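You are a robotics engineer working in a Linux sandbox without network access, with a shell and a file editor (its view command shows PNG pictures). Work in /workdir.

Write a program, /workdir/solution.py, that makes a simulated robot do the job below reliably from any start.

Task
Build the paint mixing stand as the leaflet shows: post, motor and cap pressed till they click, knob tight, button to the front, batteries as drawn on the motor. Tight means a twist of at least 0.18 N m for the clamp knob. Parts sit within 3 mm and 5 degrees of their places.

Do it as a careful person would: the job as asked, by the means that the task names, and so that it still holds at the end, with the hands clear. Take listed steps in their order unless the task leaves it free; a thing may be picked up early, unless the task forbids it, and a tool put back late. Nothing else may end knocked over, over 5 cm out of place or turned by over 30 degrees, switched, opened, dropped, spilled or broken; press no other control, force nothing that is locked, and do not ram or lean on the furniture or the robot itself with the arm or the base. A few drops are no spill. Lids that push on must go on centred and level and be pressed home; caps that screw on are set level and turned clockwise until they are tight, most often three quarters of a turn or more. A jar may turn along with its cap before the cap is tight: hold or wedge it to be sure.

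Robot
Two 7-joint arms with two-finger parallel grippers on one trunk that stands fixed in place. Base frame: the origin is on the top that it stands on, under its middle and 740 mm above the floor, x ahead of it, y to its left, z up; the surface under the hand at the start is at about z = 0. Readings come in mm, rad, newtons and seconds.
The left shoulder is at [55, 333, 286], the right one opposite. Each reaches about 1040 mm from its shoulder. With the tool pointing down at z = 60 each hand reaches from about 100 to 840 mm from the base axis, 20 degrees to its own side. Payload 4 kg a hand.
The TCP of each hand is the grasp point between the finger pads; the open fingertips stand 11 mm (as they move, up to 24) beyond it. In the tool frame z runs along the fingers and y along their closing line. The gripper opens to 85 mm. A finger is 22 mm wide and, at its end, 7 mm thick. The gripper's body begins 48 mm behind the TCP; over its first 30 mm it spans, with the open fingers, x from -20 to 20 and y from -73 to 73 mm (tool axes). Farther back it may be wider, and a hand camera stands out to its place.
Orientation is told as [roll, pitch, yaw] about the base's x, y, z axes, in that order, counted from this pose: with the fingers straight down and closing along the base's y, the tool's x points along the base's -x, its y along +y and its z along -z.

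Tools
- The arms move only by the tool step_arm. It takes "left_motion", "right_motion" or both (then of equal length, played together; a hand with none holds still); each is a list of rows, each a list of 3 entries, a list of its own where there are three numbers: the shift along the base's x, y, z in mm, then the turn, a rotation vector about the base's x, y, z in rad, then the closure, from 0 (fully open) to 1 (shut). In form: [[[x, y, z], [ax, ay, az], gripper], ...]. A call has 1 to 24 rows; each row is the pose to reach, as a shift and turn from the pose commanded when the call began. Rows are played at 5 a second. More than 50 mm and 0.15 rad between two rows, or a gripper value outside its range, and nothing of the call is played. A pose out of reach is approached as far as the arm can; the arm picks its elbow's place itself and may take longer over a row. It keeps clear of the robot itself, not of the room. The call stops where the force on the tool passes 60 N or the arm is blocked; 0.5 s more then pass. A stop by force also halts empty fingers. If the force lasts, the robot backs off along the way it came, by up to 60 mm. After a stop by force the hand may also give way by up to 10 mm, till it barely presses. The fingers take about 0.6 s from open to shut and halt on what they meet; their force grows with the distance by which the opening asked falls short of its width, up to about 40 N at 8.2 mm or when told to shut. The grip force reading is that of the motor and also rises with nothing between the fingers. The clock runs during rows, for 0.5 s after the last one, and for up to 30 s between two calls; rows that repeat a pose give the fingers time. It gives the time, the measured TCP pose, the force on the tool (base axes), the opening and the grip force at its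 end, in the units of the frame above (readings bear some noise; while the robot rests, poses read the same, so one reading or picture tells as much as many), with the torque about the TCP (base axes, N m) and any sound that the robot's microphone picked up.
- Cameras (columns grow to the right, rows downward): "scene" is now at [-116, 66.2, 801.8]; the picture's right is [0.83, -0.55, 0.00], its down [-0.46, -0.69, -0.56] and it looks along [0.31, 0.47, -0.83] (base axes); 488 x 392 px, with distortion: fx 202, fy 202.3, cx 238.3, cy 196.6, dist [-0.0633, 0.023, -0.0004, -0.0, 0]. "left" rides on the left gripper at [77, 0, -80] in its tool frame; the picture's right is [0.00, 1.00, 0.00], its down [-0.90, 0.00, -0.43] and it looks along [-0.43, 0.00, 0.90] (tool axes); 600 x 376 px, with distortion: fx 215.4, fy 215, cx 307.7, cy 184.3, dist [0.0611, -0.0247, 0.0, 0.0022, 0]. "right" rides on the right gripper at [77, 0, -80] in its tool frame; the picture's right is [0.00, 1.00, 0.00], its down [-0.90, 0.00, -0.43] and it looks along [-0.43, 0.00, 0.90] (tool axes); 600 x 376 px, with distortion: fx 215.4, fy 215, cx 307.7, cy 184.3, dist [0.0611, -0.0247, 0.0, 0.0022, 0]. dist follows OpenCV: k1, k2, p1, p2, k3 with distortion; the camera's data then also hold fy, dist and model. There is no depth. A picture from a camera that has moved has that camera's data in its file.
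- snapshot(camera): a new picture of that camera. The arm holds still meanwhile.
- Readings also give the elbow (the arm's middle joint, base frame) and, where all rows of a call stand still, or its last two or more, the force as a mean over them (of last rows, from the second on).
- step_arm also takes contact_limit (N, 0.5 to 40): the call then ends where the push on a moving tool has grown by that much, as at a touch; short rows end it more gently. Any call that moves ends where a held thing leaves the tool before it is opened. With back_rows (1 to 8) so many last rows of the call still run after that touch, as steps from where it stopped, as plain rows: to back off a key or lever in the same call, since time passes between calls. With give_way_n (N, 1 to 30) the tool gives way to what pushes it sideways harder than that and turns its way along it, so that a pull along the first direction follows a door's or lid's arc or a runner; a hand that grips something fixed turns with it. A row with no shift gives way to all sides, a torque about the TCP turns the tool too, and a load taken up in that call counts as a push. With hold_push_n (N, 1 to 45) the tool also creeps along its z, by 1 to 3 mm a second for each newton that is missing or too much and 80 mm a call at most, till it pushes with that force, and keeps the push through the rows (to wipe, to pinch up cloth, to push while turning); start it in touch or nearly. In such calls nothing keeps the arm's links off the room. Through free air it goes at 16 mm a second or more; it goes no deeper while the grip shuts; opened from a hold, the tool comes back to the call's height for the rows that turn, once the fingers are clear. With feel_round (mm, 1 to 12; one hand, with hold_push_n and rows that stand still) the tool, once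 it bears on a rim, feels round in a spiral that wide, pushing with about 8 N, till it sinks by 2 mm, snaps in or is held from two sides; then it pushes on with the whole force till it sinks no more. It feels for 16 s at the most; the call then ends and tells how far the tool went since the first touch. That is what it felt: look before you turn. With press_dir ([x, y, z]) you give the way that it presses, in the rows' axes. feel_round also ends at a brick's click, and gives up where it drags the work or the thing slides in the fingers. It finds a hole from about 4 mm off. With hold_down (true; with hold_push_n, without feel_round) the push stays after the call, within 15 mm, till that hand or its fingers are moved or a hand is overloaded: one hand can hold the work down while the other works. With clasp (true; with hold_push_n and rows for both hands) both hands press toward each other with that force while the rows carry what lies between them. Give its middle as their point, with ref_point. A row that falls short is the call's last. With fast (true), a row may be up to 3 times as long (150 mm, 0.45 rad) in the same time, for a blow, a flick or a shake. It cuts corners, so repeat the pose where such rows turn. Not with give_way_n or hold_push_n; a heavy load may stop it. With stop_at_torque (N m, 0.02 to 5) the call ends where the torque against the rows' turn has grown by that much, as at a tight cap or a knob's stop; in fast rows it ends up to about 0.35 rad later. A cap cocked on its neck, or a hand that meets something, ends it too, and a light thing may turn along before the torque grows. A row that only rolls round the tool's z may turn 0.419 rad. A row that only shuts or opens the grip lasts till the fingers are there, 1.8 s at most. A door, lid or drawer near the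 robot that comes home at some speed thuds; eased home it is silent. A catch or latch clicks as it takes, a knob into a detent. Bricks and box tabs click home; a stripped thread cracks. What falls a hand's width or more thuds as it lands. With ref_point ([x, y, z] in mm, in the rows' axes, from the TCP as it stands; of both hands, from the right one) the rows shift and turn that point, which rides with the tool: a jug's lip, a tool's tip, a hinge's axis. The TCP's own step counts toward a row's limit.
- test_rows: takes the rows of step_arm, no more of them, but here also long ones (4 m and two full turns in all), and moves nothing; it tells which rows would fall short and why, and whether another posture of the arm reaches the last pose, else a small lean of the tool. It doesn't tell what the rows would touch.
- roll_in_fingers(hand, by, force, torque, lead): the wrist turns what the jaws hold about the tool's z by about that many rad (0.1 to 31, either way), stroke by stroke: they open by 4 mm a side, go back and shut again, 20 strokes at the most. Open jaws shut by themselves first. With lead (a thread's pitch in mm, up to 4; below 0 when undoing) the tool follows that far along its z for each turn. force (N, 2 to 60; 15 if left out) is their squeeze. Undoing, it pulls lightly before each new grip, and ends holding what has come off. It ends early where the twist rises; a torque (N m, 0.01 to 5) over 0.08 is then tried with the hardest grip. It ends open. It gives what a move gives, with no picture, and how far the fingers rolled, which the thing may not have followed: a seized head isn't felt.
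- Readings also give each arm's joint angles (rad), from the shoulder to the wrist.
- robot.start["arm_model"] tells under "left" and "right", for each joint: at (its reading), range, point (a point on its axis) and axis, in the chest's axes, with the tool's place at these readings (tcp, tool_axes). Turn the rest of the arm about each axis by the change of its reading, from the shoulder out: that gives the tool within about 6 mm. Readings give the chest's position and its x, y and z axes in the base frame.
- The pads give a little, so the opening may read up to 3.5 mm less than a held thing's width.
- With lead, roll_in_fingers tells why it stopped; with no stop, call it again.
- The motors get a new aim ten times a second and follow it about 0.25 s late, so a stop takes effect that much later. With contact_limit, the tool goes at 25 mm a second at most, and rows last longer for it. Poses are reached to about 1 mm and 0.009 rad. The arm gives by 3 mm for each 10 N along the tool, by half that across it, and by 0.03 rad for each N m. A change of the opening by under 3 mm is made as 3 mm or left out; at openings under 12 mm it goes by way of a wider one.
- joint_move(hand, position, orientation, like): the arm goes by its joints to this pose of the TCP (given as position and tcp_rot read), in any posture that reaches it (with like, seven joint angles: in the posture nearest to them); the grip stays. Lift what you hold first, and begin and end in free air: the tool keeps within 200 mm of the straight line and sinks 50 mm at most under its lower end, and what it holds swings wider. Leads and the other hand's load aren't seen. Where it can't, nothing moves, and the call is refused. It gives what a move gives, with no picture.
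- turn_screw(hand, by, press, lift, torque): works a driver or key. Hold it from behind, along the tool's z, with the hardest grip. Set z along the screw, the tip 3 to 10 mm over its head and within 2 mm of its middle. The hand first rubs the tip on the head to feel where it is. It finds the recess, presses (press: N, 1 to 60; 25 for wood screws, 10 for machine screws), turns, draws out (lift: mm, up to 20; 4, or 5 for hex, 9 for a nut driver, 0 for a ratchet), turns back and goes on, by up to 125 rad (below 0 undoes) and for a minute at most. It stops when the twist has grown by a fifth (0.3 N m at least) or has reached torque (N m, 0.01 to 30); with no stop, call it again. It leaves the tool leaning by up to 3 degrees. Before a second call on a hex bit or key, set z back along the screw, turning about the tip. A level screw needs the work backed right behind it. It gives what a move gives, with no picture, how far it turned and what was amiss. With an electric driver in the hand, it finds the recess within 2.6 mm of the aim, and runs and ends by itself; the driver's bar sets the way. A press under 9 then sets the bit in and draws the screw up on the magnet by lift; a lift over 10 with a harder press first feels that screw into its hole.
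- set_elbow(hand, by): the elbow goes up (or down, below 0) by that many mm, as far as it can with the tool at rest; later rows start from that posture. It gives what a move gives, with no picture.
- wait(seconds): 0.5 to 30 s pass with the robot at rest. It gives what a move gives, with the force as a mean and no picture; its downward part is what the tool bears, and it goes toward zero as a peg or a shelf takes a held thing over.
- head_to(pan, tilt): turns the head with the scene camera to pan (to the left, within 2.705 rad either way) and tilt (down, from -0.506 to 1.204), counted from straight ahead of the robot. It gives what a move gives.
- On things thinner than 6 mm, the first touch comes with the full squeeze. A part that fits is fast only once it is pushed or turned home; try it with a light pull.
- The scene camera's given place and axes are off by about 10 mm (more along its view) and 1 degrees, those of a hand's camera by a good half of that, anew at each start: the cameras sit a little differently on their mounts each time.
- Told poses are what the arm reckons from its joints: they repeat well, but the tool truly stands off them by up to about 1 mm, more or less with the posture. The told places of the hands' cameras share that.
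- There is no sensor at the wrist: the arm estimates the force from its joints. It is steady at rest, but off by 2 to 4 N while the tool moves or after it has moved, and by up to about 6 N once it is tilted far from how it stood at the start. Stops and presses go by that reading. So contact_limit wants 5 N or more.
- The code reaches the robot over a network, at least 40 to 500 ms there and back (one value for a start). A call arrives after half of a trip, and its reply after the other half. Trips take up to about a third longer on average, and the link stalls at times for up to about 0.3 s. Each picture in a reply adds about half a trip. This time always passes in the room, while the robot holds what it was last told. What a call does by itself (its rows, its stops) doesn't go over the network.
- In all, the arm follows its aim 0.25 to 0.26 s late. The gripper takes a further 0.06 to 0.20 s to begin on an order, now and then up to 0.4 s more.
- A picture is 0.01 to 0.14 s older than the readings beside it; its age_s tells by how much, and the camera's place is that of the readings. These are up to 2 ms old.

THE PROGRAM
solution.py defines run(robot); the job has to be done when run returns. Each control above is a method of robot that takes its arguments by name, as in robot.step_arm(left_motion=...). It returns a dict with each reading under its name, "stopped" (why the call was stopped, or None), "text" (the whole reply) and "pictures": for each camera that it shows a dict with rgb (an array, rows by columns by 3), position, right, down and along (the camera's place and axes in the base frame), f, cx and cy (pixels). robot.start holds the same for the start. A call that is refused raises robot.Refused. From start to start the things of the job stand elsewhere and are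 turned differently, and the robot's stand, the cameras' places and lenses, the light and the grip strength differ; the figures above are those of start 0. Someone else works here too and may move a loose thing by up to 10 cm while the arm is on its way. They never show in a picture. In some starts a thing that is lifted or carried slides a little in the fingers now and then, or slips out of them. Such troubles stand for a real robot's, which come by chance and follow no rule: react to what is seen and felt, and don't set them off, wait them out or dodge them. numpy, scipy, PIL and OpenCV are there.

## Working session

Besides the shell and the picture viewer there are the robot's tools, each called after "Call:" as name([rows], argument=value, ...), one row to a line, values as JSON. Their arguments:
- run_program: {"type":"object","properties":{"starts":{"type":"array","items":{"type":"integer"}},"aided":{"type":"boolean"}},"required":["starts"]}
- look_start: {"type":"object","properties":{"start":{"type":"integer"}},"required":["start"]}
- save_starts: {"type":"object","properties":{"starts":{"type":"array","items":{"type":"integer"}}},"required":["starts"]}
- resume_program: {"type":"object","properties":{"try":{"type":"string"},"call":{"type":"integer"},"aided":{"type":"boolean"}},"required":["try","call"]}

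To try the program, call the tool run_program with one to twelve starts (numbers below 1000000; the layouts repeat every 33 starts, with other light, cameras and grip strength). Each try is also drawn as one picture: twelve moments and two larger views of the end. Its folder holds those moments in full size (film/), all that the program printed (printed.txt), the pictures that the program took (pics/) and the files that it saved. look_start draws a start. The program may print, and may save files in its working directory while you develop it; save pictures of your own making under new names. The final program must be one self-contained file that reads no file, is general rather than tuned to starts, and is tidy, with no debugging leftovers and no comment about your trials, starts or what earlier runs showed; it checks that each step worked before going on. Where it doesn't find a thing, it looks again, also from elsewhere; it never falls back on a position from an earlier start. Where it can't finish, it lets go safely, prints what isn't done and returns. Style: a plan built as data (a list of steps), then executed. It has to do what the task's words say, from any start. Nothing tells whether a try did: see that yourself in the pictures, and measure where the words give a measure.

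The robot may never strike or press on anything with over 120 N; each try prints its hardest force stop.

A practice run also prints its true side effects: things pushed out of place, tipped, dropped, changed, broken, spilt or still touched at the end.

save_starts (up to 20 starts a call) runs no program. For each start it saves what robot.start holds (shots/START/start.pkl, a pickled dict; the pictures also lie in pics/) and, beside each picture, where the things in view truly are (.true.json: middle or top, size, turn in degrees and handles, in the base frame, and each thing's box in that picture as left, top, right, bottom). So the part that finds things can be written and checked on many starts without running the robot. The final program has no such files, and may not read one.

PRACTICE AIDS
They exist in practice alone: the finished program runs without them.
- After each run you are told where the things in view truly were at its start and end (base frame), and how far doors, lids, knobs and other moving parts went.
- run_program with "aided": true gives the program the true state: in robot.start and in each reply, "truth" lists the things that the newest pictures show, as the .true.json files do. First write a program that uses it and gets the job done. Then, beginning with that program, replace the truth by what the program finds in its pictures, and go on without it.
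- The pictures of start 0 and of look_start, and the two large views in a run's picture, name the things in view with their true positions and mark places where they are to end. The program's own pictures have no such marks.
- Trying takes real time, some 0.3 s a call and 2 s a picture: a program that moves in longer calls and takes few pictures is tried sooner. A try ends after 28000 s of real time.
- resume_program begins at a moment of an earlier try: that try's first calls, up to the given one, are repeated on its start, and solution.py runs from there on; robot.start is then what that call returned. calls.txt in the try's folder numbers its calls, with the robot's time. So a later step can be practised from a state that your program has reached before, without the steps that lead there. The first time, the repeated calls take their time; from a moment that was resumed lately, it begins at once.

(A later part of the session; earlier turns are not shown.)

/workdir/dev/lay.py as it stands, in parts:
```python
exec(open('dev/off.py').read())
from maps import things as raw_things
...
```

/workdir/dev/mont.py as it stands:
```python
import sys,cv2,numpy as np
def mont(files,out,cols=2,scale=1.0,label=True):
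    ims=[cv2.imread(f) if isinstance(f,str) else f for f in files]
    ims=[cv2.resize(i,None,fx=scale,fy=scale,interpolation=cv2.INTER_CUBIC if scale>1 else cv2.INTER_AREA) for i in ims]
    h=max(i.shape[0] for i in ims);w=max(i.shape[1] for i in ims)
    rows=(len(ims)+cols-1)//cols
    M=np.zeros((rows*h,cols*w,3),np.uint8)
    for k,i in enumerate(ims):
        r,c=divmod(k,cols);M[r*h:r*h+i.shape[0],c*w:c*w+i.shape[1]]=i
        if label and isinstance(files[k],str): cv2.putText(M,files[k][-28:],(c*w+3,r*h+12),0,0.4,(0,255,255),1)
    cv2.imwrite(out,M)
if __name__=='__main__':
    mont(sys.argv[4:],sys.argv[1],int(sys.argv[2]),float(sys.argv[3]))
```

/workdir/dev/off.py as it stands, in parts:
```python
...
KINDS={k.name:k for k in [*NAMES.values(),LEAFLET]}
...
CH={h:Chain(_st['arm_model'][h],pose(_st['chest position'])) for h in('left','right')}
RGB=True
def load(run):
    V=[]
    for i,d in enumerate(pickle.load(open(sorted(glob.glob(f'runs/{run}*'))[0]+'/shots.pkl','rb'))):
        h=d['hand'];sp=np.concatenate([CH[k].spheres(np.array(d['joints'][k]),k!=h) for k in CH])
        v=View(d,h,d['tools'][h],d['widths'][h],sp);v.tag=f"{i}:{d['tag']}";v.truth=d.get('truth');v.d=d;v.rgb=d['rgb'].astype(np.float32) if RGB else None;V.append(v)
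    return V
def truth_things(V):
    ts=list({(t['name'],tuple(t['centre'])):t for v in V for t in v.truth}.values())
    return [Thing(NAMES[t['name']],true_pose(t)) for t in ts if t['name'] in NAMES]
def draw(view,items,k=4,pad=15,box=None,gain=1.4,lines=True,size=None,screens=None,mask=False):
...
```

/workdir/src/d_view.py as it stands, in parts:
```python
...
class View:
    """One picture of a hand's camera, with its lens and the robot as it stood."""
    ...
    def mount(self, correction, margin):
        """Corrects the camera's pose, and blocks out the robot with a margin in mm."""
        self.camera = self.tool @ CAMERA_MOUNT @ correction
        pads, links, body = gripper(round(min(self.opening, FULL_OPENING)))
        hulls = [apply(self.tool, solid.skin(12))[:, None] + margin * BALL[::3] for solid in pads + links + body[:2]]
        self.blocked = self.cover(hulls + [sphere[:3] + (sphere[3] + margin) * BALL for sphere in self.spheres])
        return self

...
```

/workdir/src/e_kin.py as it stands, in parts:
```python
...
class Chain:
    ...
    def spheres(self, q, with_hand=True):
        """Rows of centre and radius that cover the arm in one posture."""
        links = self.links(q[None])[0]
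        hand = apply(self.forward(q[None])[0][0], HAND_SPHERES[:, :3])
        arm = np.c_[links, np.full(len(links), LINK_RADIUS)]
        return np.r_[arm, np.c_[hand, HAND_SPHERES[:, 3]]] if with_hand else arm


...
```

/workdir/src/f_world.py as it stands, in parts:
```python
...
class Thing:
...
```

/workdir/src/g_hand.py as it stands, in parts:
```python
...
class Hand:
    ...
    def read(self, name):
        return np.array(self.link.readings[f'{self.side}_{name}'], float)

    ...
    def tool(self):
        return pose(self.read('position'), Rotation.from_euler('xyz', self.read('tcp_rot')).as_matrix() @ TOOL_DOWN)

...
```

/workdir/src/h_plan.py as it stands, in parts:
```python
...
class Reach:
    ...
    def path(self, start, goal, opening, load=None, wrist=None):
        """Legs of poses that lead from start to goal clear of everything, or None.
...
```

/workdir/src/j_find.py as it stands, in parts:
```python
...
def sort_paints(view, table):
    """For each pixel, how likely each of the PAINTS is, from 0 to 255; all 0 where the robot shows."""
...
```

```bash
# At the bench: getting about, keeping track of things, carrying them
# ----------------------------------------------------------------------------

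KIT = [BASE, HOLDER, ARM, MOTOR, BEAKER, POST, CAP, KNOB, WHISK, BATTERY, BATTERY]
SWEEP = {'right': [(515, -150, 180), (515, 70, 180), (300, -130, 90), (150, -50, 180), (230, -130, 0), (230, 110, 0)],
         'left': [(100, 560, 270), (130, 580, 200), (515, 540, 180), (515, 300, 180), (170, 130, 200), (330, 380, 90),
                  (330, 300, 270), (230, 560, 330)]}
SWEEP_HEIGHT, SWEEP_TURNS = 320, (0, 35, -35)
SEARCH_RANGE = 220.0
GRASP_SIGMA, SLIP_SIGMA = (1.5, 0.4, 0.8, 0.4, 3, 0.8), (6, 0.6, 6, 0.8, 12, 1.5)
LEAST_SUPPORT = 0.36


class Bench:
    def __init__(self, robot):
        self.link = Link(robot)
        self.hands = [Hand(self.link, 'left'), Hand(self.link, 'right')]
        self.eyes = Eyes(self.link, self.hands)
        self.world = World([], Clutter.unknown())
        self.astray = []
        self.alarms = collections.Counter()

    # Getting about

    def other(self, hand):
        return self.hands[1 - self.hands.index(hand)]

    def reach(self, hand):
        return Reach(hand, self.other(hand), self.world.without(hand.load and hand.load.thing))

    def park(self, hand):
        goal = hand.chain.forward(parked(hand)[None])[0][0]
        if gap(hand.tool, goal)[0] > 30:
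            other = self.other(hand)
            self.go_by(Reach(hand, other, self.world, other.joints), goal, FULL_OPENING)

    def travel(self, hand, goal, opening=None):
        self.park(self.other(hand))
        self.go_by(self.reach(hand), goal, hand.asked if opening is None else opening)

    def go_by(self, reach, goal, opening):
        hand = reach.hand
        load = hand.load and (hand.load.thing.kind, hand.load.grasp)
        widest = max(opening, hand.opening)
        self.straighten(reach, widest, load)
        legs = reach.path(hand.aim, goal, widest, load, hand.joints[6])
        if legs is None:
            raise Setback(f'the {hand.side} hand has no clear path')
        pace = 0.5 if load and load[0].level else 1.0
        if opening != hand.asked:
            expect_free(hand.follow(legs[:1], pace))
            hand.asked, legs = opening, legs[1:]
        expect_free(hand.follow(legs, pace))
        self.straighten(reach, widest, load)
        if gap(hand.tool, goal)[0] > 3 or gap(hand.tool, goal)[1] > 1.5:
            expect_free(hand.go(goal, 0.5))
        if gap(hand.tool, goal)[0] > 8:
            raise Setback(f'the {hand.side} hand fell short')

    @staticmethod
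    def straighten(reach, opening, load):
        """Brings the arm back into its usual posture where it has drifted from it and there is room to."""
        hand = reach.hand
        q = hand.chain.postures(hand.aim[None])[0][0]
        if abs(hand.joints[2]) < 0.45 or hand.chain.slack(q[None])[0] < 0 or (load and load[0].level):
            return
        way = np.linspace(hand.joints, q, 16)
        if reach.room(hand.chain.forward(way)[0], way, opening, load, 30).min() > 25:
            turned = Rotation.from_matrix(hand.aim[:3, :3] @ TOOL_DOWN).as_euler('xyz')
            with contextlib.suppress(Setback):
                hand.command('joint_move', position=hand.aim[:3, 3].tolist(), orientation=turned.tolist(), like=q.tolist())

    # Looking

    def look_at(self, hand, point, distance, earlier=(), along=np.zeros(3)):
        """A picture of a point, from a side unlike those of the earlier views and along a wanted way; or None."""
        tools, sights = vantages(point, distance)
        reach = self.reach(hand)
        q, slack = reach.slack(tools)
        merit = np.where((slack > 0.2) & (reach.room(tools, q, FULL_OPENING, enough=25) > 20), 0.0, -np.inf)
        merit += 4 * sights @ along - 0.08 * np.abs(q - hand.joints).max(1)
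        for view in earlier:
            merit -= 0.25 / (0.1 + np.linalg.norm(sights - unit(point - view.camera[:3, 3]), axis=1))
            merit -= 0.3 * np.maximum(tools[:, :3, 1] @ view.camera[:3, 0], 0)
        for k in np.argsort(-merit)[:min(3, np.isfinite(merit).sum())]:
            if reach.path(hand.aim, tools[k], FULL_OPENING, None, hand.joints[6]):
                self.travel(hand, tools[k], FULL_OPENING)
                return self.eyes.snap(hand)
        return None

    def looks(self, point, distance, count, hands=None, along=np.zeros(3)):
        """Takes up to so many pictures of a point, one after the other, with the nearer hand where it can."""
        views = []
        for hand in hands or sorted(self.hands, key=lambda hand: np.linalg.norm(hand.tool[:3, 3] - point)):
            while len(views) < count and (view := self.look_at(hand, point, distance, views, along)):
                views.append(view)
                yield view

    def sweep(self, turned):
        """Pictures of the whole table from high above."""
        views = []
        for hand in self.hands[::-1]:
            for x, y, yaw in SWEEP[hand.side]:
                with contextlib.suppress(Setback):
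                    self.travel(hand, tool_pose((x, y, SWEEP_HEIGHT), yaw + turned), FULL_OPENING)
                    views.append(self.eyes.snap(hand))
        return views

    # Keeping track

    @property
    def base(self):
        return next((thing for thing in self.world.things if thing.kind is BASE), None)

    def missing(self):
        present = collections.Counter(thing.kind for thing in self.world.things)
        return list((collections.Counter(KIT) - present).elements())

    def survey(self):
        """Finds the kit and all that stands round it, and calibrates the cameras on it."""
        things = self.world.things = []
        for turned in SWEEP_TURNS:
            views = self.sweep(turned)
            if len({view.side for view in views}) < len(self.hands):
                continue
            self.eyes.learn_table(views)
            if not self.base:
                find([BASE], views, things, (100, -300), (500, 640))
                if not self.base:
                    continue
                self.base.fitted = True
                self.eyes.calibrate(views, things)
                find([LEAFLET], views, things, self.base.middle[:2] + (0, -400), self.base.middle[:2] + (450, 400))
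            find(self.missing(), views, things, GRID_LOW, GRID_HIGH)
            self.eyes.calibrate(views, things)
            self.world.clutter = carve(views, things)
            if not self.missing():
                break
        if not self.base:
            raise Setback('the base is not to be seen')
        for hand in self.hands:
            with contextlib.suppress(Setback):
                views += self.looks(self.base.middle, 270, 3, [hand])
        self.eyes.calibrate(views, things)

    def lose(self, thing, why):
        """Notes that a thing has to be looked for; what is fitted is looked for by its base."""
        self.alarms[thing.kind] += 1
        self.astray.append(self.base if thing.fitted else thing)
        raise Setback(why)

    def search(self, hints):
        """Looks again for all that is astray: round where it was, then all over the table."""
        while self.astray:
            thing = self.astray[0]
            views = list(self.looks(np.r_[thing.middle[:2], min(thing.middle[2], 60)], 360, 4))
            del self.astray[0]
            self.review(views, thing, hints)
        for turned in SWEEP_TURNS:
            if self.missing():
                views = self.sweep(turned)
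                find(self.missing(), views, self.world.things, GRID_LOW, GRID_HIGH, hints)
                self.world.clutter = carve(views, self.world.things)

    def review(self, views, sought, hints):
        """Finds the sought thing in fresh views, and with it any other that they show to have moved."""
        things, centre = self.world.things, sought.middle[:2]
        low, high = centre - SEARCH_RANGE, centre + SEARCH_RANGE
        gone = [thing for thing in things if not thing.fitted and thing.kind in KIT
                and (thing is sought or bareness(thing, views, things) > 0.3)]
        things[:] = [thing for thing in things if thing not in gone]
        if sought is self.base:
            loose = [thing for thing in things if not thing.fitted]
            found = identify(BASE, [sought.pose] + Census(views, low, high).guesses(BASE, loose, 4), views, loose)
            move = found.pose @ inverse(sought.pose) if found else np.eye(4)
            for thing in things:
                thing.pose = move @ thing.pose if thing.fitted else thing.pose
        find(self.missing(), views, things, low, high, gone + hints)

    def confirm(self, thing, view):
        """Measures a thing anew in a view; it is lost if it is not there."""
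        things = self.world.things
        near, support, count = measure(thing, [view], things, on_table(1.5, 2), (5, 3, 2, 2))
        far, rival, _ = measure(thing, [view], things, on_table(8, 10), (20, 13, 8, 5, 3, 2))
        if count > 4:
            if rival > support + 0.12:
                near, support = far, rival
            moved = np.linalg.norm(apply(near, thing.kind.middle) - thing.middle)
            thing.pose = near
            if moved > 8 or support < LEAST_SUPPORT / (1 + self.alarms[thing.kind] / 2):
                self.lose(thing, f'the {thing.kind.name} is not where it was')

    def watch(self, view):
        """Makes sure that no loose thing has left the place where a view should show it."""
        held = [hand.load.thing for hand in self.hands if hand.load]
        for thing in self.world.without(*held).things:
            if thing.kind in KIT and (thing is self.base or not thing.fitted) and self.alarms[thing.kind] < 2:
                if bareness(thing, [view], self.world.things) > 0.55:
                    self.lose(thing, f'the {thing.kind.name} has been moved')

    def weigh_up(self, hand):
        """Takes a picture and measures in it how the load lies in the fingers."""
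        view, load = self.eyes.snap(hand), hand.load
        thing, things = load.thing, self.world.things
        thing.pose = view.tool @ load.grasp
        if not hand.holding:
            raise Setback(f'the {thing.kind.name} has slipped out')
        load.grasp, support = measure_held(thing, load.expected, view, things, GRASP_SIGMA, (6, 4, 2.5, 2))
        slid, rival = measure_held(thing, load.expected, view, things, SLIP_SIGMA, (24, 16, 10, 6, 4, 2.5, 2))
        if rival > support + 0.08:
            load.grasp = load.expected = slid
        thing.pose = view.tool @ load.grasp
        if max(support, rival) < 0.25 or abs(hand.opening - load.carry.grip.width) > 4:
            raise Setback(f'the {thing.kind.name} is not held as it should be')
        return view

    # Carrying

    def take(self, carry, thing):
        hand, grip = carry.hand, carry.grip
        thing.pose = carry.pick.tool @ inverse(grip.tool)
        way_in = inverse(carry.pick.tool) @ carry.pick.stand_off
        self.travel(hand, carry.pick.stand_off, carry.pick.opening)
        try:
            for share in (0.4, 0.0):
                view = self.eyes.snap(hand)
                self.watch(view)
                self.confirm(thing, view)
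                if hand.go(thing.pose @ grip.tool @ blend(np.eye(4), way_in, share), contact_limit=9):
                    self.lose(thing, f'the hand met something on its way to the {thing.kind.name}')
            hand.open_to(grip.width - thing.kind.squeeze)
            if abs(hand.opening - grip.width) > 4 or not hand.holding:
                self.lose(thing, f'the grip on the {thing.kind.name} reads {hand.opening:.1f} mm')
        except Setback:
            hand.open_to(carry.pick.opening)
            hand.go(carry.pick.stand_off, 0.5)
            raise
        height = height_to_clear(self.world.without(thing), thing.kind, thing.pose)
        hand.load = Load(thing, inverse(grip.tool), inverse(grip.tool), thing.pose, carry)
        expect_free(hand.go(raised(hand.aim, height), 0.5))
        self.weigh_up(hand)

    def bring_over(self, hand, goal):
        thing = hand.load.thing
        height = height_to_clear(self.world.without(thing), thing.kind, goal)
        self.travel(hand, raised(goal, height) @ inverse(hand.load.grasp))

    def release(self, hand, hold):
        hand.load = None
        hand.open_to(hold.opening)
        expect_free(hand.go(hand.aim @ inverse(hold.tool) @ hold.stand_off, 0.6))

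    def put_down(self, hand, goal, hold, checks=True):
        """Stands or lays the load at a goal, feeling for what is to bear it."""
        load = hand.load
        self.bring_over(hand, goal)
        with contextlib.nullcontext() if checks else contextlib.suppress(Setback):
            self.watch(self.weigh_up(hand))
        if hand.go(raised(goal, 6) @ inverse(load.grasp), 0.5, contact_limit=8) is None:
            hand.go(raised(goal, -1.5) @ inverse(load.grasp), 0.04, contact_limit=5)
        if not hand.holding:
            raise Setback(f'the {load.thing.kind.name} has slipped out')
        if (hand.tool @ load.grasp)[2, 3] > goal[2, 3] + 8 and checks:
            hand.go(raised(hand.aim, 25), 0.4)
            raise Setback(f'something is in the way of the {load.thing.kind.name}')
        load.thing.pose = goal
        self.release(hand, hold)
        self.confirm(load.thing, self.eyes.snap(hand))

    def empty_hands(self):
        """Puts back what a hand still holds, and notes where what it has lost may lie."""
        for hand in self.hands:
            load = hand.load
            if load and hand.holding:
                self.put_down(hand, load.origin, load.carry.pick, checks=False)
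            elif load:
                hand.load, load.thing.pose = None, hand.tool @ load.grasp
                self.world.things.remove(load.thing)
                self.astray.append(load.thing)
                hand.open_to(load.carry.pick.opening)
E
cat > src/n_fitting.py <<'E'
# ----------------------------------------------------------------------------
# Fitting a held part
# ----------------------------------------------------------------------------

PECKS = [(0, 0), (0, 0)] + sorted(((0.55 * i, 0.55 * j) for i in range(-2, 3) for j in range(-2, 3) if i or j),
                                  key=lambda aside: math.hypot(*aside))
PUSHES = (8, 15, 25, 35, 45)
KNOB_TWIST, KNOB_PITCH = 0.33, 1.0


class Fitting:
    """The load of a hand on its way into its seat on a parent."""

    def __init__(self, bench, hand, step, parent, goal):
        self.bench, self.hand, self.load, self.step, self.parent = bench, hand, hand.load, step, parent
        self.seat = inverse(parent.pose) @ goal
        self.clicks = bench.link.clicks

    @property
    def goal(self):
        return self.parent.pose @ self.seat

    @property
    def proud(self):
        """How far the part stands over its seat."""
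        return (self.hand.tool @ self.load.grasp)[2, 3] - self.goal[2, 3]

    @property
    def clicked(self):
        return self.bench.link.clicks > self.clicks

    def tool_at(self, height, aside=(0, 0)):
        return raised(self.goal @ shift(*aside), height) @ inverse(self.load.grasp)

    def look(self):
        self.bench.confirm(self.parent, self.bench.weigh_up(self.hand))

    def hold_on(self):
        if not self.hand.holding:
            raise Setback(f'the {self.step.name} has slipped out')

    def approach(self):
        self.bench.bring_over(self.hand, self.goal)
        for height in (35, 6):
            expect_free(self.hand.go(self.tool_at(self.step.entry + height), 0.5))
            self.look()
        self.clicks = self.bench.link.clicks

    def enter(self):
        """Lowers the part till its seat guides it; where it meets a rim, it feels round or pecks for the way in."""
        hand, step = self.hand, self.step
        rim = step.entry
        for k, aside in enumerate(PECKS):
            expect_free(hand.go(self.tool_at(rim + 3, aside), 0.2))
            if k in (1, 10):
                self.look()
                expect_free(hand.go(self.tool_at(rim + 2.5, aside), 0.2))
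            for height, pace in ((min(rim, step.guided) - 1, 0.05), (-1.5, 0.07)):
                if hand.go(self.tool_at(height, aside), pace, contact_limit=6):
                    break
            self.hold_on()
            if self.proud > step.guided and step.feel:
                hand.press(12, 5, feel_round=3)
                self.hold_on()
            if self.proud <= step.guided or self.clicked:
                return
            rim = self.proud
            if step.feel and k > 3:
                break
        raise Setback(f'the {step.name} does not find its way in')

    def press(self):
        """Pushes the part down to its seat, no harder than it takes."""
        for force in (force for force in PUSHES if force <= self.step.push):
            if self.proud > 1.2:
                self.hand.press(force, 8)
                self.hold_on()
        if self.proud > 2.8:
            raise Setback(f'the {self.step.name} stays {self.proud:.1f} mm over its seat')

    def click(self):
        """Pushes the part harder and harder till it is heard to snap in."""
        for force in PUSHES[1:]:
            if not self.clicked and self.proud > -4:
                self.hand.press(force, 10)
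                self.hold_on()
        if not self.clicked:
            raise Setback(f'the {self.step.name} does not click')

    def tighten(self):
        """Screws the part down till its twist is reached."""
        hand = self.hand
        hand.press(5, 8)
        self.hold_on()
        for _ in range(12):
            reply = hand.command('roll_in_fingers', by=8, force=20, torque=KNOB_TWIST, lead=KNOB_PITCH)
            hand.load, hand.asked = None, hand.opening
            if 'torque asked' in (reply['stopped'] or ''):
                return
            spin = turn(Z, math.degrees(rotation_between(self.tool_at(0), hand.tool)[2]))
            hand.go(raised(self.goal @ spin, max(self.proud, 0)) @ self.load.carry.grip.tool, 0.2)
        raise Setback(f'the {self.step.name} does not get tight')

    def back_out(self):
        """Lifts a part that could not be fitted clear of its seat."""
        if self.hand.load and self.hand.holding:
            self.hand.go(raised(self.hand.aim, max(self.step.entry + 25 - self.proud, 0)), 0.2)
E
cat > src/y_job.py <<'E'
# ----------------------------------------------------------------------------
# The job
# ----------------------------------------------------------------------------

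@dataclass
class Step:
    """A part, its seat on an earlier part, and how it is made fast there.

    It can first meet a rim at entry mm over its seat, and is guided from guided mm down. With feel it may be rubbed
    on a rim to find its way in. With drawn, its parent's label tells which way up it goes."""
    name: str
    kind: Kind
    parent: str
    seat: np.ndarray
    finish: Callable
    entry: float
    guided: float
    push: float = 45.0
    feel: bool = False
    drawn: bool = False


PLAN = [
    Step('post', POST, 'base', shift(-60, 0, 18), Fitting.click, entry=30, guided=25),
    Step('beaker', BEAKER, 'base', shift(40, 0, 18), Fitting.press, entry=8, guided=4, push=8),
    Step('arm', ARM, 'base', shift(-9.7, 0, 128), Fitting.press, entry=26, guided=7, push=15),
    Step('knob', KNOB, 'post', shift(0, 0, 124.3), Fitting.tighten, entry=12, guided=8.5),
    Step('whisk', WHISK, 'arm', shift(49.5, 0, -97.5), Fitting.press, entry=118, guided=8, push=15),
    Step('motor', MOTOR, 'arm', shift(49.5, 0, 14.3), Fitting.click, entry=30, guided=4, feel=True),
    Step('left battery', BATTERY, 'motor', shift(-8.3, 0, 64.3), Fitting.press, entry=38, guided=28, push=35, drawn=True),
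    Step('right battery', BATTERY, 'motor', shift(8.3, 0, 64.3), Fitting.press, entry=38, guided=28, push=35, drawn=True),
    Step('cap', CAP, 'motor', shift(0, 0, 93.5), Fitting.click, entry=21, guided=5.5, feel=True),
]
ATTEMPTS = 8
LABEL_DEPTH, LABEL_ENDS = 13.0, (86.5, 73.5)


class Job(Bench):
    def __init__(self, robot):
        super().__init__(robot)
        self.built, self.ways_up = {}, {}
        self.shunned = set()

    def seat_of(self, step):
        if step.parent in self.built:
            parent = self.built[step.parent].pose
        else:
            parent = self.seat_of(next(earlier for earlier in PLAN if earlier.name == step.parent))
        return parent @ step.seat @ self.ways_up.get(step.name, UPRIGHT)

    def remaining(self):
        return [step for step in PLAN if step.name not in self.built]

    def parts(self):
        """The loose thing for each remaining step that has one: of several, the one that is the right way up."""
        parts = {}
        for step in self.remaining():
            loose = [thing for thing in self.world.things
                     if thing.kind is step.kind and not thing.fitted and thing not in parts.values()]
            if loose:
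                parts[step.name] = max(loose, key=lambda thing: thing.pose[2, 2] * self.seat_of(step)[2, 2])
        return parts

    def world_at(self, step):
        """The world as it will be when a step's turn comes."""
        earlier, parts = self.remaining()[:[other.name for other in self.remaining()].index(step.name)], self.parts()
        return self.world.without(*(parts.get(other.name) for other in earlier)).plus(
            *(Thing(other.kind, self.seat_of(other), True) for other in earlier))

    # Reading the label

    def read_label(self, steps):
        """Reads from the label on their parent's front which way up the steps' parts go."""
        parent = self.built[steps[0].parent]
        patch = np.array([(x, 0, z) for x in (-1.5, 0, 1.5) for z in (-1, 0, 1)])
        ends = np.array([[patch + (step.seat[0, 3], -LABEL_DEPTH, z) for z in LABEL_ENDS] for step in steps])
        for view in self.looks(apply(parent.pose, ends).mean((0, 1, 2)), 150, 4, along=parent.pose[:3, 1]):
            self.confirm(parent, view)
            uv, seen = view.project(apply(parent.pose, ends))
            upper, lower = view.sample(tones(view), uv)[..., 1].mean(2).T
            if seen.all() and np.abs(upper - lower).min() > 0.15:
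                self.ways_up.update({step.name: UPRIGHT if redder > 0 else END_OVER_END
                                     for step, redder in zip(steps, upper - lower)})
                return
        raise Setback(f'the drawing on the front of the {parent.kind.name} cannot be read')

    # Fetching

    def move_early(self, step):
        """Moves a later step's part to where it can be fetched from when its turn comes. Returns whether it could."""
        thing = self.parts()[step.name]
        carries = plan_carries(self.hands, self.world, thing, self.seat_of(step), self.world_at(step))
        for carry in carries[:-1]:
            self.take(carry, thing)
            self.put_down(carry.hand, carry.goal, carry.place)
        return bool(carries)

    def look_ahead(self):
        """Gets those parts out now that the growing stand would hem in."""
        for step in self.remaining()[1:]:
            thing = self.parts().get(step.name)
            if thing and not step.drawn and step.kind not in IN_HOLDER:
                now, then = (ease_of_taking(self.hands, world, thing) for world in (self.world, self.world_at(step)))
                if then < min(now - 0.3, 1.2):
                    self.move_early(step)

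    def make_room(self, step, thing):
        """Moves a loose part that keeps the hands from a thing. Returns whether there was one."""
        parts = self.parts()
        for later in self.remaining()[1:]:
            other = parts.get(later.name)
            if other and other.kind is not WHISK and np.linalg.norm(other.middle - thing.middle) < 200:
                if plan_carries(self.hands, self.world.without(other), thing, self.seat_of(step)) and self.move_early(later):
                    return True
        return False

    def fetch(self, step):
        """Gets the step's part into a hand, held so that it can be fitted. Returns that carry."""
        thing = self.parts().get(step.name)
        if thing is None:
            raise Setback(f'the {step.name} is not to be seen')
        for _ in range(6):
            carries = plan_carries(self.hands, self.world, thing, self.seat_of(step), shunned=self.shunned)
            if carries:
                carry = carries[0]
                if self.alarms[thing.kind]:
                    self.shunned.add((carry.hand, carry.grip))
                self.take(carry, thing)
                self.shunned.clear()
                if len(carries) == 1:
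                    return carry
                self.put_down(carry.hand, carry.goal, carry.place)
            elif self.shunned:
                self.shunned.clear()
            elif not self.make_room(step, thing):
                break
        self.lose(thing, f'there is no way to bring the {step.name} to its place')

    # Building

    def fit(self, step, carry):
        hand, thing = carry.hand, carry.hand.load.thing
        fitting = Fitting(self, hand, step, self.built[step.parent], carry.goal)
        try:
            fitting.approach()
            fitting.enter()
            step.finish(fitting)
        except Setback:
            fitting.back_out()
            raise
        thing.pose, thing.fitted, self.built[step.name] = fitting.goal, True, thing
        self.release(hand, carry.place)
        self.inspect(step, hand)

    def inspect(self, step, hand):
        """Makes sure by eye that a part has stayed in its seat."""
        thing, views = self.built[step.name], []
        for view in itertools.chain([self.eyes.snap(hand)], self.looks(thing.middle, 220, 3)):
            views.append(view)
            if sits(thing, views, self.world.things):
                return
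        del self.built[step.name]
        thing.fitted = False
        self.lose(thing, f'the {step.name} is not in its seat')

    def attempt(self, step):
        self.empty_hands()
        if step.name in self.built:
            return
        if self.astray:
            self.search([Thing(step.kind, self.seat_of(step))])
        if step.drawn and step.name not in self.ways_up:
            self.read_label([other for other in PLAN if other.drawn])
        self.look_ahead()
        self.fit(step, self.fetch(step))

    def perform(self, step):
        """Returns whether the step could be done."""
        for _ in range(ATTEMPTS):
            try:
                self.attempt(step)
                return True
            except Setback as setback:
                print(f'{step.name}: {setback}')
        return False

    def withdraw(self):
        """Puts down what is held and takes both hands out of the way."""
        with contextlib.suppress(Setback):
            self.empty_hands()
        for hand in self.hands:
            with contextlib.suppress(Setback):
                if not hand.load:
                    self.park(hand)

    def build(self):
        try:
            self.survey()
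            self.built['base'] = self.base
            for step in PLAN:
                if not self.perform(step):
                    break
        except Setback as setback:
            print(setback)
        self.withdraw()


def run(robot):
    job = Job(robot)
    job.build()
    undone = [step.name for step in job.remaining()]
    print('Not done: ' + ', '.join(undone) if undone else 'The paint mixing stand is built.')
E
python - <<'E'
def sub(path, old, new):
    s=open(path).read()
    assert old in s, (path, old)
    open(path,'w').write(s.replace(old,new,1))
sub('src/a_geom.py',"import contextlib\n","import collections\nimport contextlib\n")
sub('src/a_geom.py',"from dataclasses import dataclass, field\n","from dataclasses import dataclass, field\nfrom typing import Callable\n")
sub('src/h_plan.py',"""    merit: float

""","""    merit: float

    @property
    def goal(self):
        return self.place.tool @ inverse(self.grip.tool)

""")
sub('src/h_plan.py',"def plan_carries(","""def reaches_in(hands, world):
    return [Reach(hand, other, world) for hand, other in (hands, hands[::-1])]


def ease_of_taking(hands, world, thing):
    return Stop(reaches_in(hands, world.without(thing)), thing.kind, thing.pose, True).best.max()


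def plan_carries(""")
sub('src/h_plan.py',"""    now, then = ([Reach(hand, other, w.without(thing)) for hand, other in (hands, hands[::-1])]
                 for w in (world, later or world))
""","""    now, then = (reaches_in(hands, each.without(thing)) for each in (world, later or world))
""")
s=open('src/i_see.py').read()
s+='''

def sits(thing, views, things):
    """Whether the views show a thing where it is meant to be."""
    place = place_of(thing, (1.5, 1.5, 2.5, 2, 2, 2))
    sightings = [Sighting(view, thing.kind.shape, place, screens(view, thing, things)) for view in views]
    support = adjust(sightings, (8, 5, 3, 2))
    off = apply(place.pose, thing.kind.middle) - thing.middle
    return support > 0.36 and math.hypot(*off[:2]) < 3 and abs(off[2]) < 4 and gap(place.pose, thing.pose)[1] < 5
'''
open('src/i_see.py','w').write(s)
E
cat > dev/aided.py <<'E'
import pickle, os, traceback, sys, time, zlib, base64
np.set_printoptions(suppress=True,linewidth=200,precision=1)
LOG=open('log.txt','w')
_print=print
def log(*a): _print(*a,file=LOG,flush=True)
def print(*a): _print(*a); log('PRINT',*a)
_call=Link.call
def call(self,control,**a):
    self.n=getattr(self,'n',0)+1
    try: r=_call(self,control,**a)
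    except Setback as e: log('REFUSED',e); raise
    side=a.get('hand') or a.get('camera') or ('left' if 'left_motion' in a else 'right')
    opt={k:v for k,v in a.items() if 'motion' not in k and k not in('hand','camera','press_dir','position','orientation','like')}
    rows=a.get(side+'_motion')
    extra=[t[:(24 if 'force on the tool changed' in t else 260)] for t in r['text'].split('\n') if t and not t.startswith(('time','left_','right_','chest','head','truth')) and 'joints allow' not in t]
    if control!='snapshot':
        l=self.readings
        log(f"#{self.n} t{l['time']:.0f} {control[:5]} {side[0]} {len(rows) if rows else ''} {opt or ''}",np.array(l[side+'_position']),np.round(np.degrees(l[side+'_tcp_rot']),1),'F',np.array(l[side+'_ft_force']),'w',l[side+'_width'],l[side+'_finger_force'],*extra)
    return r
Link.call=call
SHOTS=open('shots.bin','wb');NSHOT=[0]
_snap=Eyes.snap
def snap(s,hand):
    v=_snap(s,hand);r=s.link.readings;d=dict(r['pictures'][hand.side]);d['hand']=hand.side
    d['tag']=f"{s.link.n} {sys._getframe(1).f_code.co_name}"; d['tools']={h.side:h.tool for h in s.hands}; d['widths']={h.side:h.opening for h in s.hands}; d['joints']={h.side:h.joints for h in s.hands}
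    d['truth']=v.truth=r.get('truth'); d['load']=hand.load and (hand.load.thing.kind.name,hand.load.grasp,hand.load.expected);d['mounts']=dict(s.mounts);d['tables']=dict(s.tables)
    d['things']=[(t.kind.name,t.pose.copy(),t.fitted) for t in JOB.world.things];v.n=NSHOT[0];NSHOT[0]+=1
    d['rgb']=cv2.imencode('.png',d['rgb'])[1]
    pickle.dump(d,SHOTS);SHOTS.flush(); return v
Eyes.snap=snap
def true_of(view,thing):
    c=[t for t in view.truth or [] if NAMES.get(t['name']) is thing.kind]
    if not c: return ''
    t=min(c,key=lambda t:np.linalg.norm(t['centre']-thing.middle));return f"TRUE {t['centre']} {t['yaw']} {t['tilt']} {t['foot_top_z'][0]}"
REC=[]
def recorded(f,pick):
    def g(*a,**k):
        r=f(*a,**k);REC.append(pick(r));return r
    return g
measure=recorded(measure,lambda r:f'{r[1]:.2f}/{r[2]:.0f}');measure_held=recorded(measure_held,lambda r:f'{r[1]:.2f}');adjust=recorded(adjust,lambda r:None)
def wrap(cls,name,after):
    f=getattr(cls,name)
    def g(s,*a,**k):
        r=None;n=len(REC)
        try:
            r=f(s,*a,**k);return r
        finally:
            try: after(s,r,[x for x in REC[n:] if x],*a,**k)
            except Exception as e: log('LOGERR',name,repr(e))
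    setattr(cls,name,g)
def desc(t): return f"{t.kind.name} {t.middle} y{heading(t.pose):.1f} l{lean(t.pose):.1f}"
wrap(Bench,'confirm',lambda s,r,rec,t,v:log(f'  [{v.n}] SEE',desc(t),*rec,true_of(v,t)))
def _held(s,v,rec,h):
    L=h.load;d=L.grasp@L.carry.grip.tool
    log(f'  [{NSHOT[0]-1}] HELD',desc(L.thing),*rec,'slid',d[:3,3],np.degrees(Rotation.from_matrix(d[:3,:3]).as_rotvec()),true_of(v,L.thing) if v else '')
wrap(Bench,'weigh_up',_held)
def _world(s,*a,**k): log('WORLD',*[desc(t)+' |' for t in s.world.things],'cpu',int(time.process_time()))
wrap(Bench,'survey',lambda s,*a:(_world(s),log('MOUNTS',*[np.r_[T[:3,3],np.degrees(Rotation.from_matrix(T[:3,:3]).as_rotvec())] for T in s.eyes.mounts.values()])));wrap(Bench,'search',_world)
for nm in('approach','enter','hold_on'):
    wrap(Fitting,nm,lambda s,r,rec,nm=nm:log(f'  {nm} {s.step.name} proud {s.proud:.1f} off',(s.hand.tool@s.load.grasp)[:2,3]-s.goal[:2,3]))
_bare=bareness
def bareness(t,views,things):
    b=_bare(t,views,things)
    if b>0.2: log(f'  [{views[-1].n}] BARE {t.kind.name} {b:.2f}')
    return b
_adj=adjust
def adjust(ss,reaches):
    r=_adj(ss,reaches)
    if sys._getframe(1).f_code.co_name=='sits':
        p=ss[0].place;log(f'  [{ss[-1].view.n}] SITS {r:.2f}/{sum(s.count for s in ss):.0f}',p.x[:3]*p.scale[:3],np.degrees(p.x[3:]*p.scale[3:]),true_of(ss[-1].view,sys._getframe(1).f_locals['thing']))
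    return r
_plan=plan_carries
def plan_carries(hands,world,thing,target,later=None,shunned=()):
    t0=time.process_time();c=_plan(hands,world,thing,target,later,shunned)
    log('PLAN',thing.kind.name,'early' if later else '',*[f"{x.hand.side[0]}{180-lean(x.pick.tool):.0f}/{180-lean(x.place.tool):.0f}:{x.merit:.1f}" for x in c],'%.0fs'%(time.process_time()-t0));return c
wrap(Job,'read_label',lambda s,r,rec,st:log('LABEL',{k:int(v[2,2]) for k,v in s.ways_up.items()}))
KINDS={k.name:k for k in [*NAMES.values(),LEAFLET]}
_perform=Job.perform
def perform(job,step):
    if step.name in job.built: return True
    if PLAN.index(step)>=LAST if False else [s.name for s in PLAN].index(step.name)>=LAST: return False
    st=dict(n=job.link.n,things=[(t.kind.name,t.pose,t.fitted) for t in job.world.things],built={k:job.world.things.index(t) for k,t in job.built.items()},clutter=(job.world.clutter.heights,job.world.clutter.bare),asked=[h.asked for h in job.hands],model=job.link.readings['arm_model'],mounts=job.eyes.mounts,tables=job.eyes.tables,ways=job.ways_up)
    pickle.dump(st,open(f"ck_{step.name.replace(' ','_')}.pkl",'wb')); log('CHECKPOINT',step.name,job.link.n,'cpu',int(time.process_time()))
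    return _perform(job,step)
Job.perform=perform
_init=Job.__init__
def init(job,robot):
    global JOB
    JOB=job
    if RESUME:
        st=pickle.loads(zlib.decompress(base64.b64decode(RESUME))); robot.start['arm_model']=st['model']
    _init(job,robot)
    if RESUME:
        job.link.n=st['n']; job.world=World([Thing(KINDS[k],T,f) for k,T,f in st['things']],Clutter(*st['clutter']))
        job.built={k:job.world.things[i] for k,i in st['built'].items()}
        for h,a in zip(job.hands,st['asked']): h.asked=a
        job.eyes.mounts,job.eyes.tables,job.eyes.margin,job.ways_up=st['mounts'],st['tables'],1.5,st['ways'];job.survey=lambda:None
Job.__init__=init
_run=run
def run(robot):
    try: _run(robot)
    except Exception: traceback.print_exc(file=sys.stdout)
    log('END cpu',int(time.process_time()),'rss',__import__('resource').getrusage(0).ru_maxrss//1024)
E
cat > dev/mk.sh <<'E'
#!/bin/bash
# mk.sh "python settings" [extra file] [checkpoint]
cd /workdir; (for f in src/[a-y]_*.py; do cat $f; echo; echo; done; echo "RESUME=None;LAST=99"; echo "$1"; cat dev/truth.py dev/aided.py $2
[ -n "$3" ] && python -c "import zlib,base64;print('RESUME=',base64.b64encode(zlib.compress(open('$3','rb').read())))") > solution.py; true
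E
dev/mk.sh ""; cd /tmp && python -c "exec(open('/workdir/solution.py').read()); print('ok')"; python -m pyflakes /workdir/solution.py 2>&1 | head; cd /workdir; timeout 300 python dev/p1.py "[9,28]"
```

```text
ok
python3.13: No module named pyflakes
 9 | post r30/57:1.8 | beak r0/0:3.3 | arm r15/15:2.9 | knob r15/15:3.1 l0/0:3.1 | whis r12/12:2.5 | moto l42/57:2.2 l0/0:3.3 | batt l15/15:2.3 | batt r15/15:2.0 | cap l0/0:2.1 23s
28 | post l0/0:3.2 | beak r0/0:3.3 | arm l0/0:2.6 | knob r0/0:3.0 | whis r12/12:2.5 | moto l16/16:2.8 r42/57:2.4 l0/0:3.3 | batt l15/15:2.3 | batt r15/15:2.0 | cap l0/0:2.1 23s
```

```bash
cd /workdir; python - <<'E'
s=open('dev/off.py').read()
a=s.index('def load(run):');b=s.index('def truth_things')
s=s[:a]+'''def shots(run):
    d=sorted(glob.glob(f'runs/{run}'))[0]
    if os.path.exists(d+'/shots.pkl'): return pickle.load(open(d+'/shots.pkl','rb'))
    f=open(d+'/shots.bin','rb');out=[]
    while True:
        try: out.append(pickle.load(f))
        except EOFError: return out
def load(run,idx=None):
    V=[]
    for i,d in enumerate(shots(run)):
        if idx is not None and i not in idx: continue
        if d['rgb'].ndim<3: d['rgb']=cv2.imdecode(d['rgb'],1)
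        h=d['hand'];sp=np.concatenate([CH[k].spheres(np.array(d['joints'][k]),k!=h) for k in CH])
        v=View(d,h,d['tools'][h],d['widths'][h],sp);v.tag=f"{i}:{d['tag']}";v.n=i;v.truth=d.get('truth');v.d=d;v.rgb=d['rgb'].astype(np.float32) if RGB else None;V.append(v)
        v.things=[Thing(KINDS[k],T,f) for k,T,f in d['things']]
        if 'tables' in d:
            v.mount(d['mounts'][h],1.5)
            if h in d['tables']: sort_paints(v,d['tables'][h])
    return V
'''+s[b:]
open('dev/off.py','w').write(s)
E
cat > dev/sh.py <<'E'
# sh.py run idx,idx cols scale [kinds to draw|-] [crop x0,y0,x1,y1]
exec(open('dev/off.py').read())
idx=eval('['+sys.argv[2]+']');ims=[]
for v in load(sys.argv[1],idx):
    names=sys.argv[5].split(',') if len(sys.argv)>5 else []
    L=v.d['load']
    items=[(t.kind.shape,t.pose) for t in v.things if (t.kind.name in names or 'all' in names) and not (L and L[0]==t.kind.name and not t.fitted)]
    if L and (L[0] in names or 'all' in names): items.append((KINDS[L[0]].shape,v.tool@L[1]))
    box=list(map(int,sys.argv[6].split(','))) if len(sys.argv)>6 else [0,0,600,376]
    ims.append(draw(v,items,k=float(sys.argv[4]),box=box,gain=1.2))
mont(ims,'dev/m.png',int(sys.argv[3]))
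E
free -m
```

```text
               total        used        free      shared  buff/cache   available
Mem:            3984         351        3601          13         252        3632
Swap:              0           0           0
```

Call:
run_program(starts=[1,4,22], aided=true)

```text
start 1: the program ran to its end; ended at 952 s after 319 calls; force stops 0; side effects: none; picture: runs/017_start1/film.png
truly, at the start (base frame, mm): green mixing beaker middle [119.0, -166.0, 39.0], turned -75.0 degrees; mixer arm middle [168.0, 220.0, 10.0], turned 103.0 degrees; long whisk middle [369.0, -117.0, 101.0], turned -103.0 degrees; red-tipped battery middle [213.0, 9.0, 25.0], turned -68.0 degrees; red-tipped battery middle [381.0, -67.0, 31.0], turned -103.0 degrees; square post middle [389.0, 273.0, 68.0], turned -64.0 degrees; clamp knob middle [313.0, 354.0, 10.0], turned -98.0 degrees; mixer motor middle [287.0, 283.0, 19.0], turned -33.0 degrees; battery cap middle [233.0, -60.0, 12.0], turned 40.0 degrees; whisk holder middle [379.0, -71.0, 74.0], turned -103.0 degrees; mixer leaflet middle [554.0, 115.0, 133.0], turned -94.0 degrees; orange spinner arm middle [335.0, -240.0, 13.0], turned 0.0 degrees; blue spinner arm middle [335.0, -305.0, 13.0], turned 0.0 degrees; mixer stand base middle [295.0, 124.0, 24.0], turned -90.0 degrees; spinner leaflet middle [569.0, -440.0, 133.0], turned -90.0 degrees; canvas peg middle [185.0, -240.0, 15.0], turned -90.0 degrees
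truly, at the end (base frame, mm): green mixing beaker middle [295.0, 84.0, 57.0], turned -174.0 degrees; mixer arm middle [294.0, 135.0, 138.0], turned -90.0 degrees; long whisk middle [294.0, 86.0, 101.0], turned 89.0 degrees; square post middle [295.0, 185.0, 86.0], turned -90.0 degrees; clamp knob middle [295.0, 185.0, 152.0], turned -127.0 degrees; mixer motor middle [293.0, 85.0, 194.0], turned -90.0 degrees; battery cap middle [294.0, 85.0, 249.0], turned 90.0 degrees; square canvas middle [345.0, -665.0, 43.0], turned -90.0 degrees; canvas rest middle [345.0, -665.0, 18.0], turned -90.0 degrees; slotted hub middle [200.0, -525.0, 15.0], turned -90.0 degrees; spinner base middle [310.0, -440.0, 40.0], turned -90.0 degrees; spinner leaflet middle [569.0, -440.0, 133.0], turned -90.0 degrees; thumb nut middle [185.0, -440.0, 7.0], turned -90.0 degrees
The paint mixing stand is built.

start 4: the program ran to its end; ended at 710 s after 414 calls; force stops 0; side effects: ms knob is still touched; picture: runs/017_start4/film.png
truly, at the start (base frame, mm): green mixing beaker middle [92.0, 137.0, 39.0], turned 30.0 degrees; mixer arm middle [188.0, 209.0, 10.0], turned -88.0 degrees; long whisk middle [323.0, -40.0, 101.0], turned -103.0 degrees; red-tipped battery middle [146.0, 366.0, 25.0], turned 104.0 degrees; red-tipped battery middle [335.0, 11.0, 31.0], turned -103.0 degrees; square post middle [396.0, 365.0, 14.0], turned -94.0 degrees; clamp knob middle [203.0, 321.0, 10.0], turned -109.0 degrees; mixer motor middle [204.0, 398.0, 51.0], turned -127.0 degrees; battery cap middle [247.0, -76.0, 12.0], turned -77.0 degrees; whisk holder middle [334.0, 6.0, 74.0], turned -103.0 degrees; orange spinner arm middle [335.0, -140.0, 13.0], turned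 0.0 degrees; mixer leaflet middle [575.0, 192.0, 133.0], turned -92.0 degrees; blue spinner arm middle [335.0, -205.0, 13.0], turned 0.0 degrees; mixer stand base middle [295.0, 225.0, 24.0], turned -90.0 degrees; canvas peg middle [185.0, -140.0, 15.0], turned -90.0 degrees; canvas peg middle [185.0, -195.0, 15.0], turned -90.0 degrees
truly, at the end (base frame, mm): green mixing beaker middle [296.0, 186.0, 57.0], turned 7.0 degrees; mixer arm middle [295.0, 234.0, 136.0], turned -90.0 degrees; long whisk middle [323.0, -40.0, 101.0], turned -103.0 degrees; red-tipped battery middle [146.0, 366.0, 25.0], turned 104.0 degrees; red-tipped battery middle [335.0, 11.0, 31.0], turned -103.0 degrees; square post middle [295.0, 285.0, 86.0], turned -90.0 degrees; clamp knob middle [203.0, 321.0, 239.0], turned -107.0 degrees; mixer motor middle [204.0, 398.0, 51.0], turned -127.0 degrees; battery cap middle [247.0, -76.0, 12.0], turned -77.0 degrees; mixer stand base middle [295.0, 225.0, 24.0], turned -90.0 degrees; whisk holder middle [334.0, 6.0, 74.0], turned -103.0 degrees; mixer leaflet middle [575.0, 192.0, 133.0], turned -92.0 degrees
arm: the arm does not find its way in
arm: a move was stopped: stopped in row 6 (right hand): the held thing left the tool; the commanded pose is now the measured one
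arm: the arm does not find its way in
knob: the knob does not find its way in
knob: the right hand fell short
knob: the right hand fell short
knob: the right hand fell short
knob: the right hand fell short
knob: the right hand fell short
knob: the right hand fell short
knob: the right hand fell short
Not done: knob, whisk, motor, left battery, right battery, cap

start 22: the program ran to its end; ended at 1183 s after 545 calls; force stops 0; side effects: none; picture: runs/017_start22/film.png
truly, at the start (base frame, mm): green mixing beaker middle [400.0, 130.0, 39.0], turned 86.0 degrees; mixer arm middle [134.0, 185.0, 10.0], turned -95.0 degrees; long whisk middle [327.0, -137.0, 101.0], turned -102.0 degrees; red-tipped battery middle [316.0, 281.0, 25.0], turned -168.0 degrees; red-tipped battery middle [338.0, -86.0, 31.0], turned -102.0 degrees; square post middle [402.0, 283.0, 68.0], turned -126.0 degrees; clamp knob middle [349.0, 369.0, 10.0], turned -92.0 degrees; mixer motor middle [244.0, 281.0, 51.0], turned -85.0 degrees; battery cap middle [131.0, -83.0, 12.0], turned 113.0 degrees; whisk holder middle [337.0, -91.0, 74.0], turned -102.0 degrees; mixer leaflet middle [549.0, 91.0, 133.0], turned -89.0 degrees; orange spinner arm middle [335.0, -240.0, 13.0], turned 0.0 degrees; mixer stand base middle [295.0, 124.0, 24.0], turned -90.0 degrees; blue spinner arm middle [335.0, -305.0, 13.0], turned 0.0 degrees; canvas peg middle [185.0, -240.0, 15.0], turned -90.0 degrees; canvas peg middle [185.0, -295.0, 15.0], turned -90.0 degrees
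truly, at the end (base frame, mm): green mixing beaker middle [295.0, 84.0, 57.0], turned 68.0 degrees; mixer arm middle [295.0, 135.0, 138.0], turned -91.0 degrees; square post middle [295.0, 185.0, 86.0], turned -180.0 degrees; clamp knob middle [295.0, 185.0, 152.0], turned -124.0 degrees; mixer motor middle [293.0, 85.0, 194.0], turned -91.0 degrees; battery cap middle [294.0, 85.0, 249.0], turned 89.0 degrees; square canvas middle [345.0, -665.0, 43.0], turned -90.0 degrees; canvas rest middle [345.0, -665.0, 18.0], turned -90.0 degrees; slotted hub middle [200.0, -525.0, 15.0], turned -90.0 degrees; spinner base middle [310.0, -440.0, 40.0], turned -90.0 degrees; spinner leaflet middle [569.0, -440.0, 133.0], turned -90.0 degrees; thumb nut middle [185.0, -440.0, 7.0], turned -90.0 degrees
knob: the knob does not find its way in
knob: the knob does not find its way in
knob: the knob is not where it was
knob: the knob does not find its way in
knob: the knob is not where it was
The paint mixing stand is built.
```

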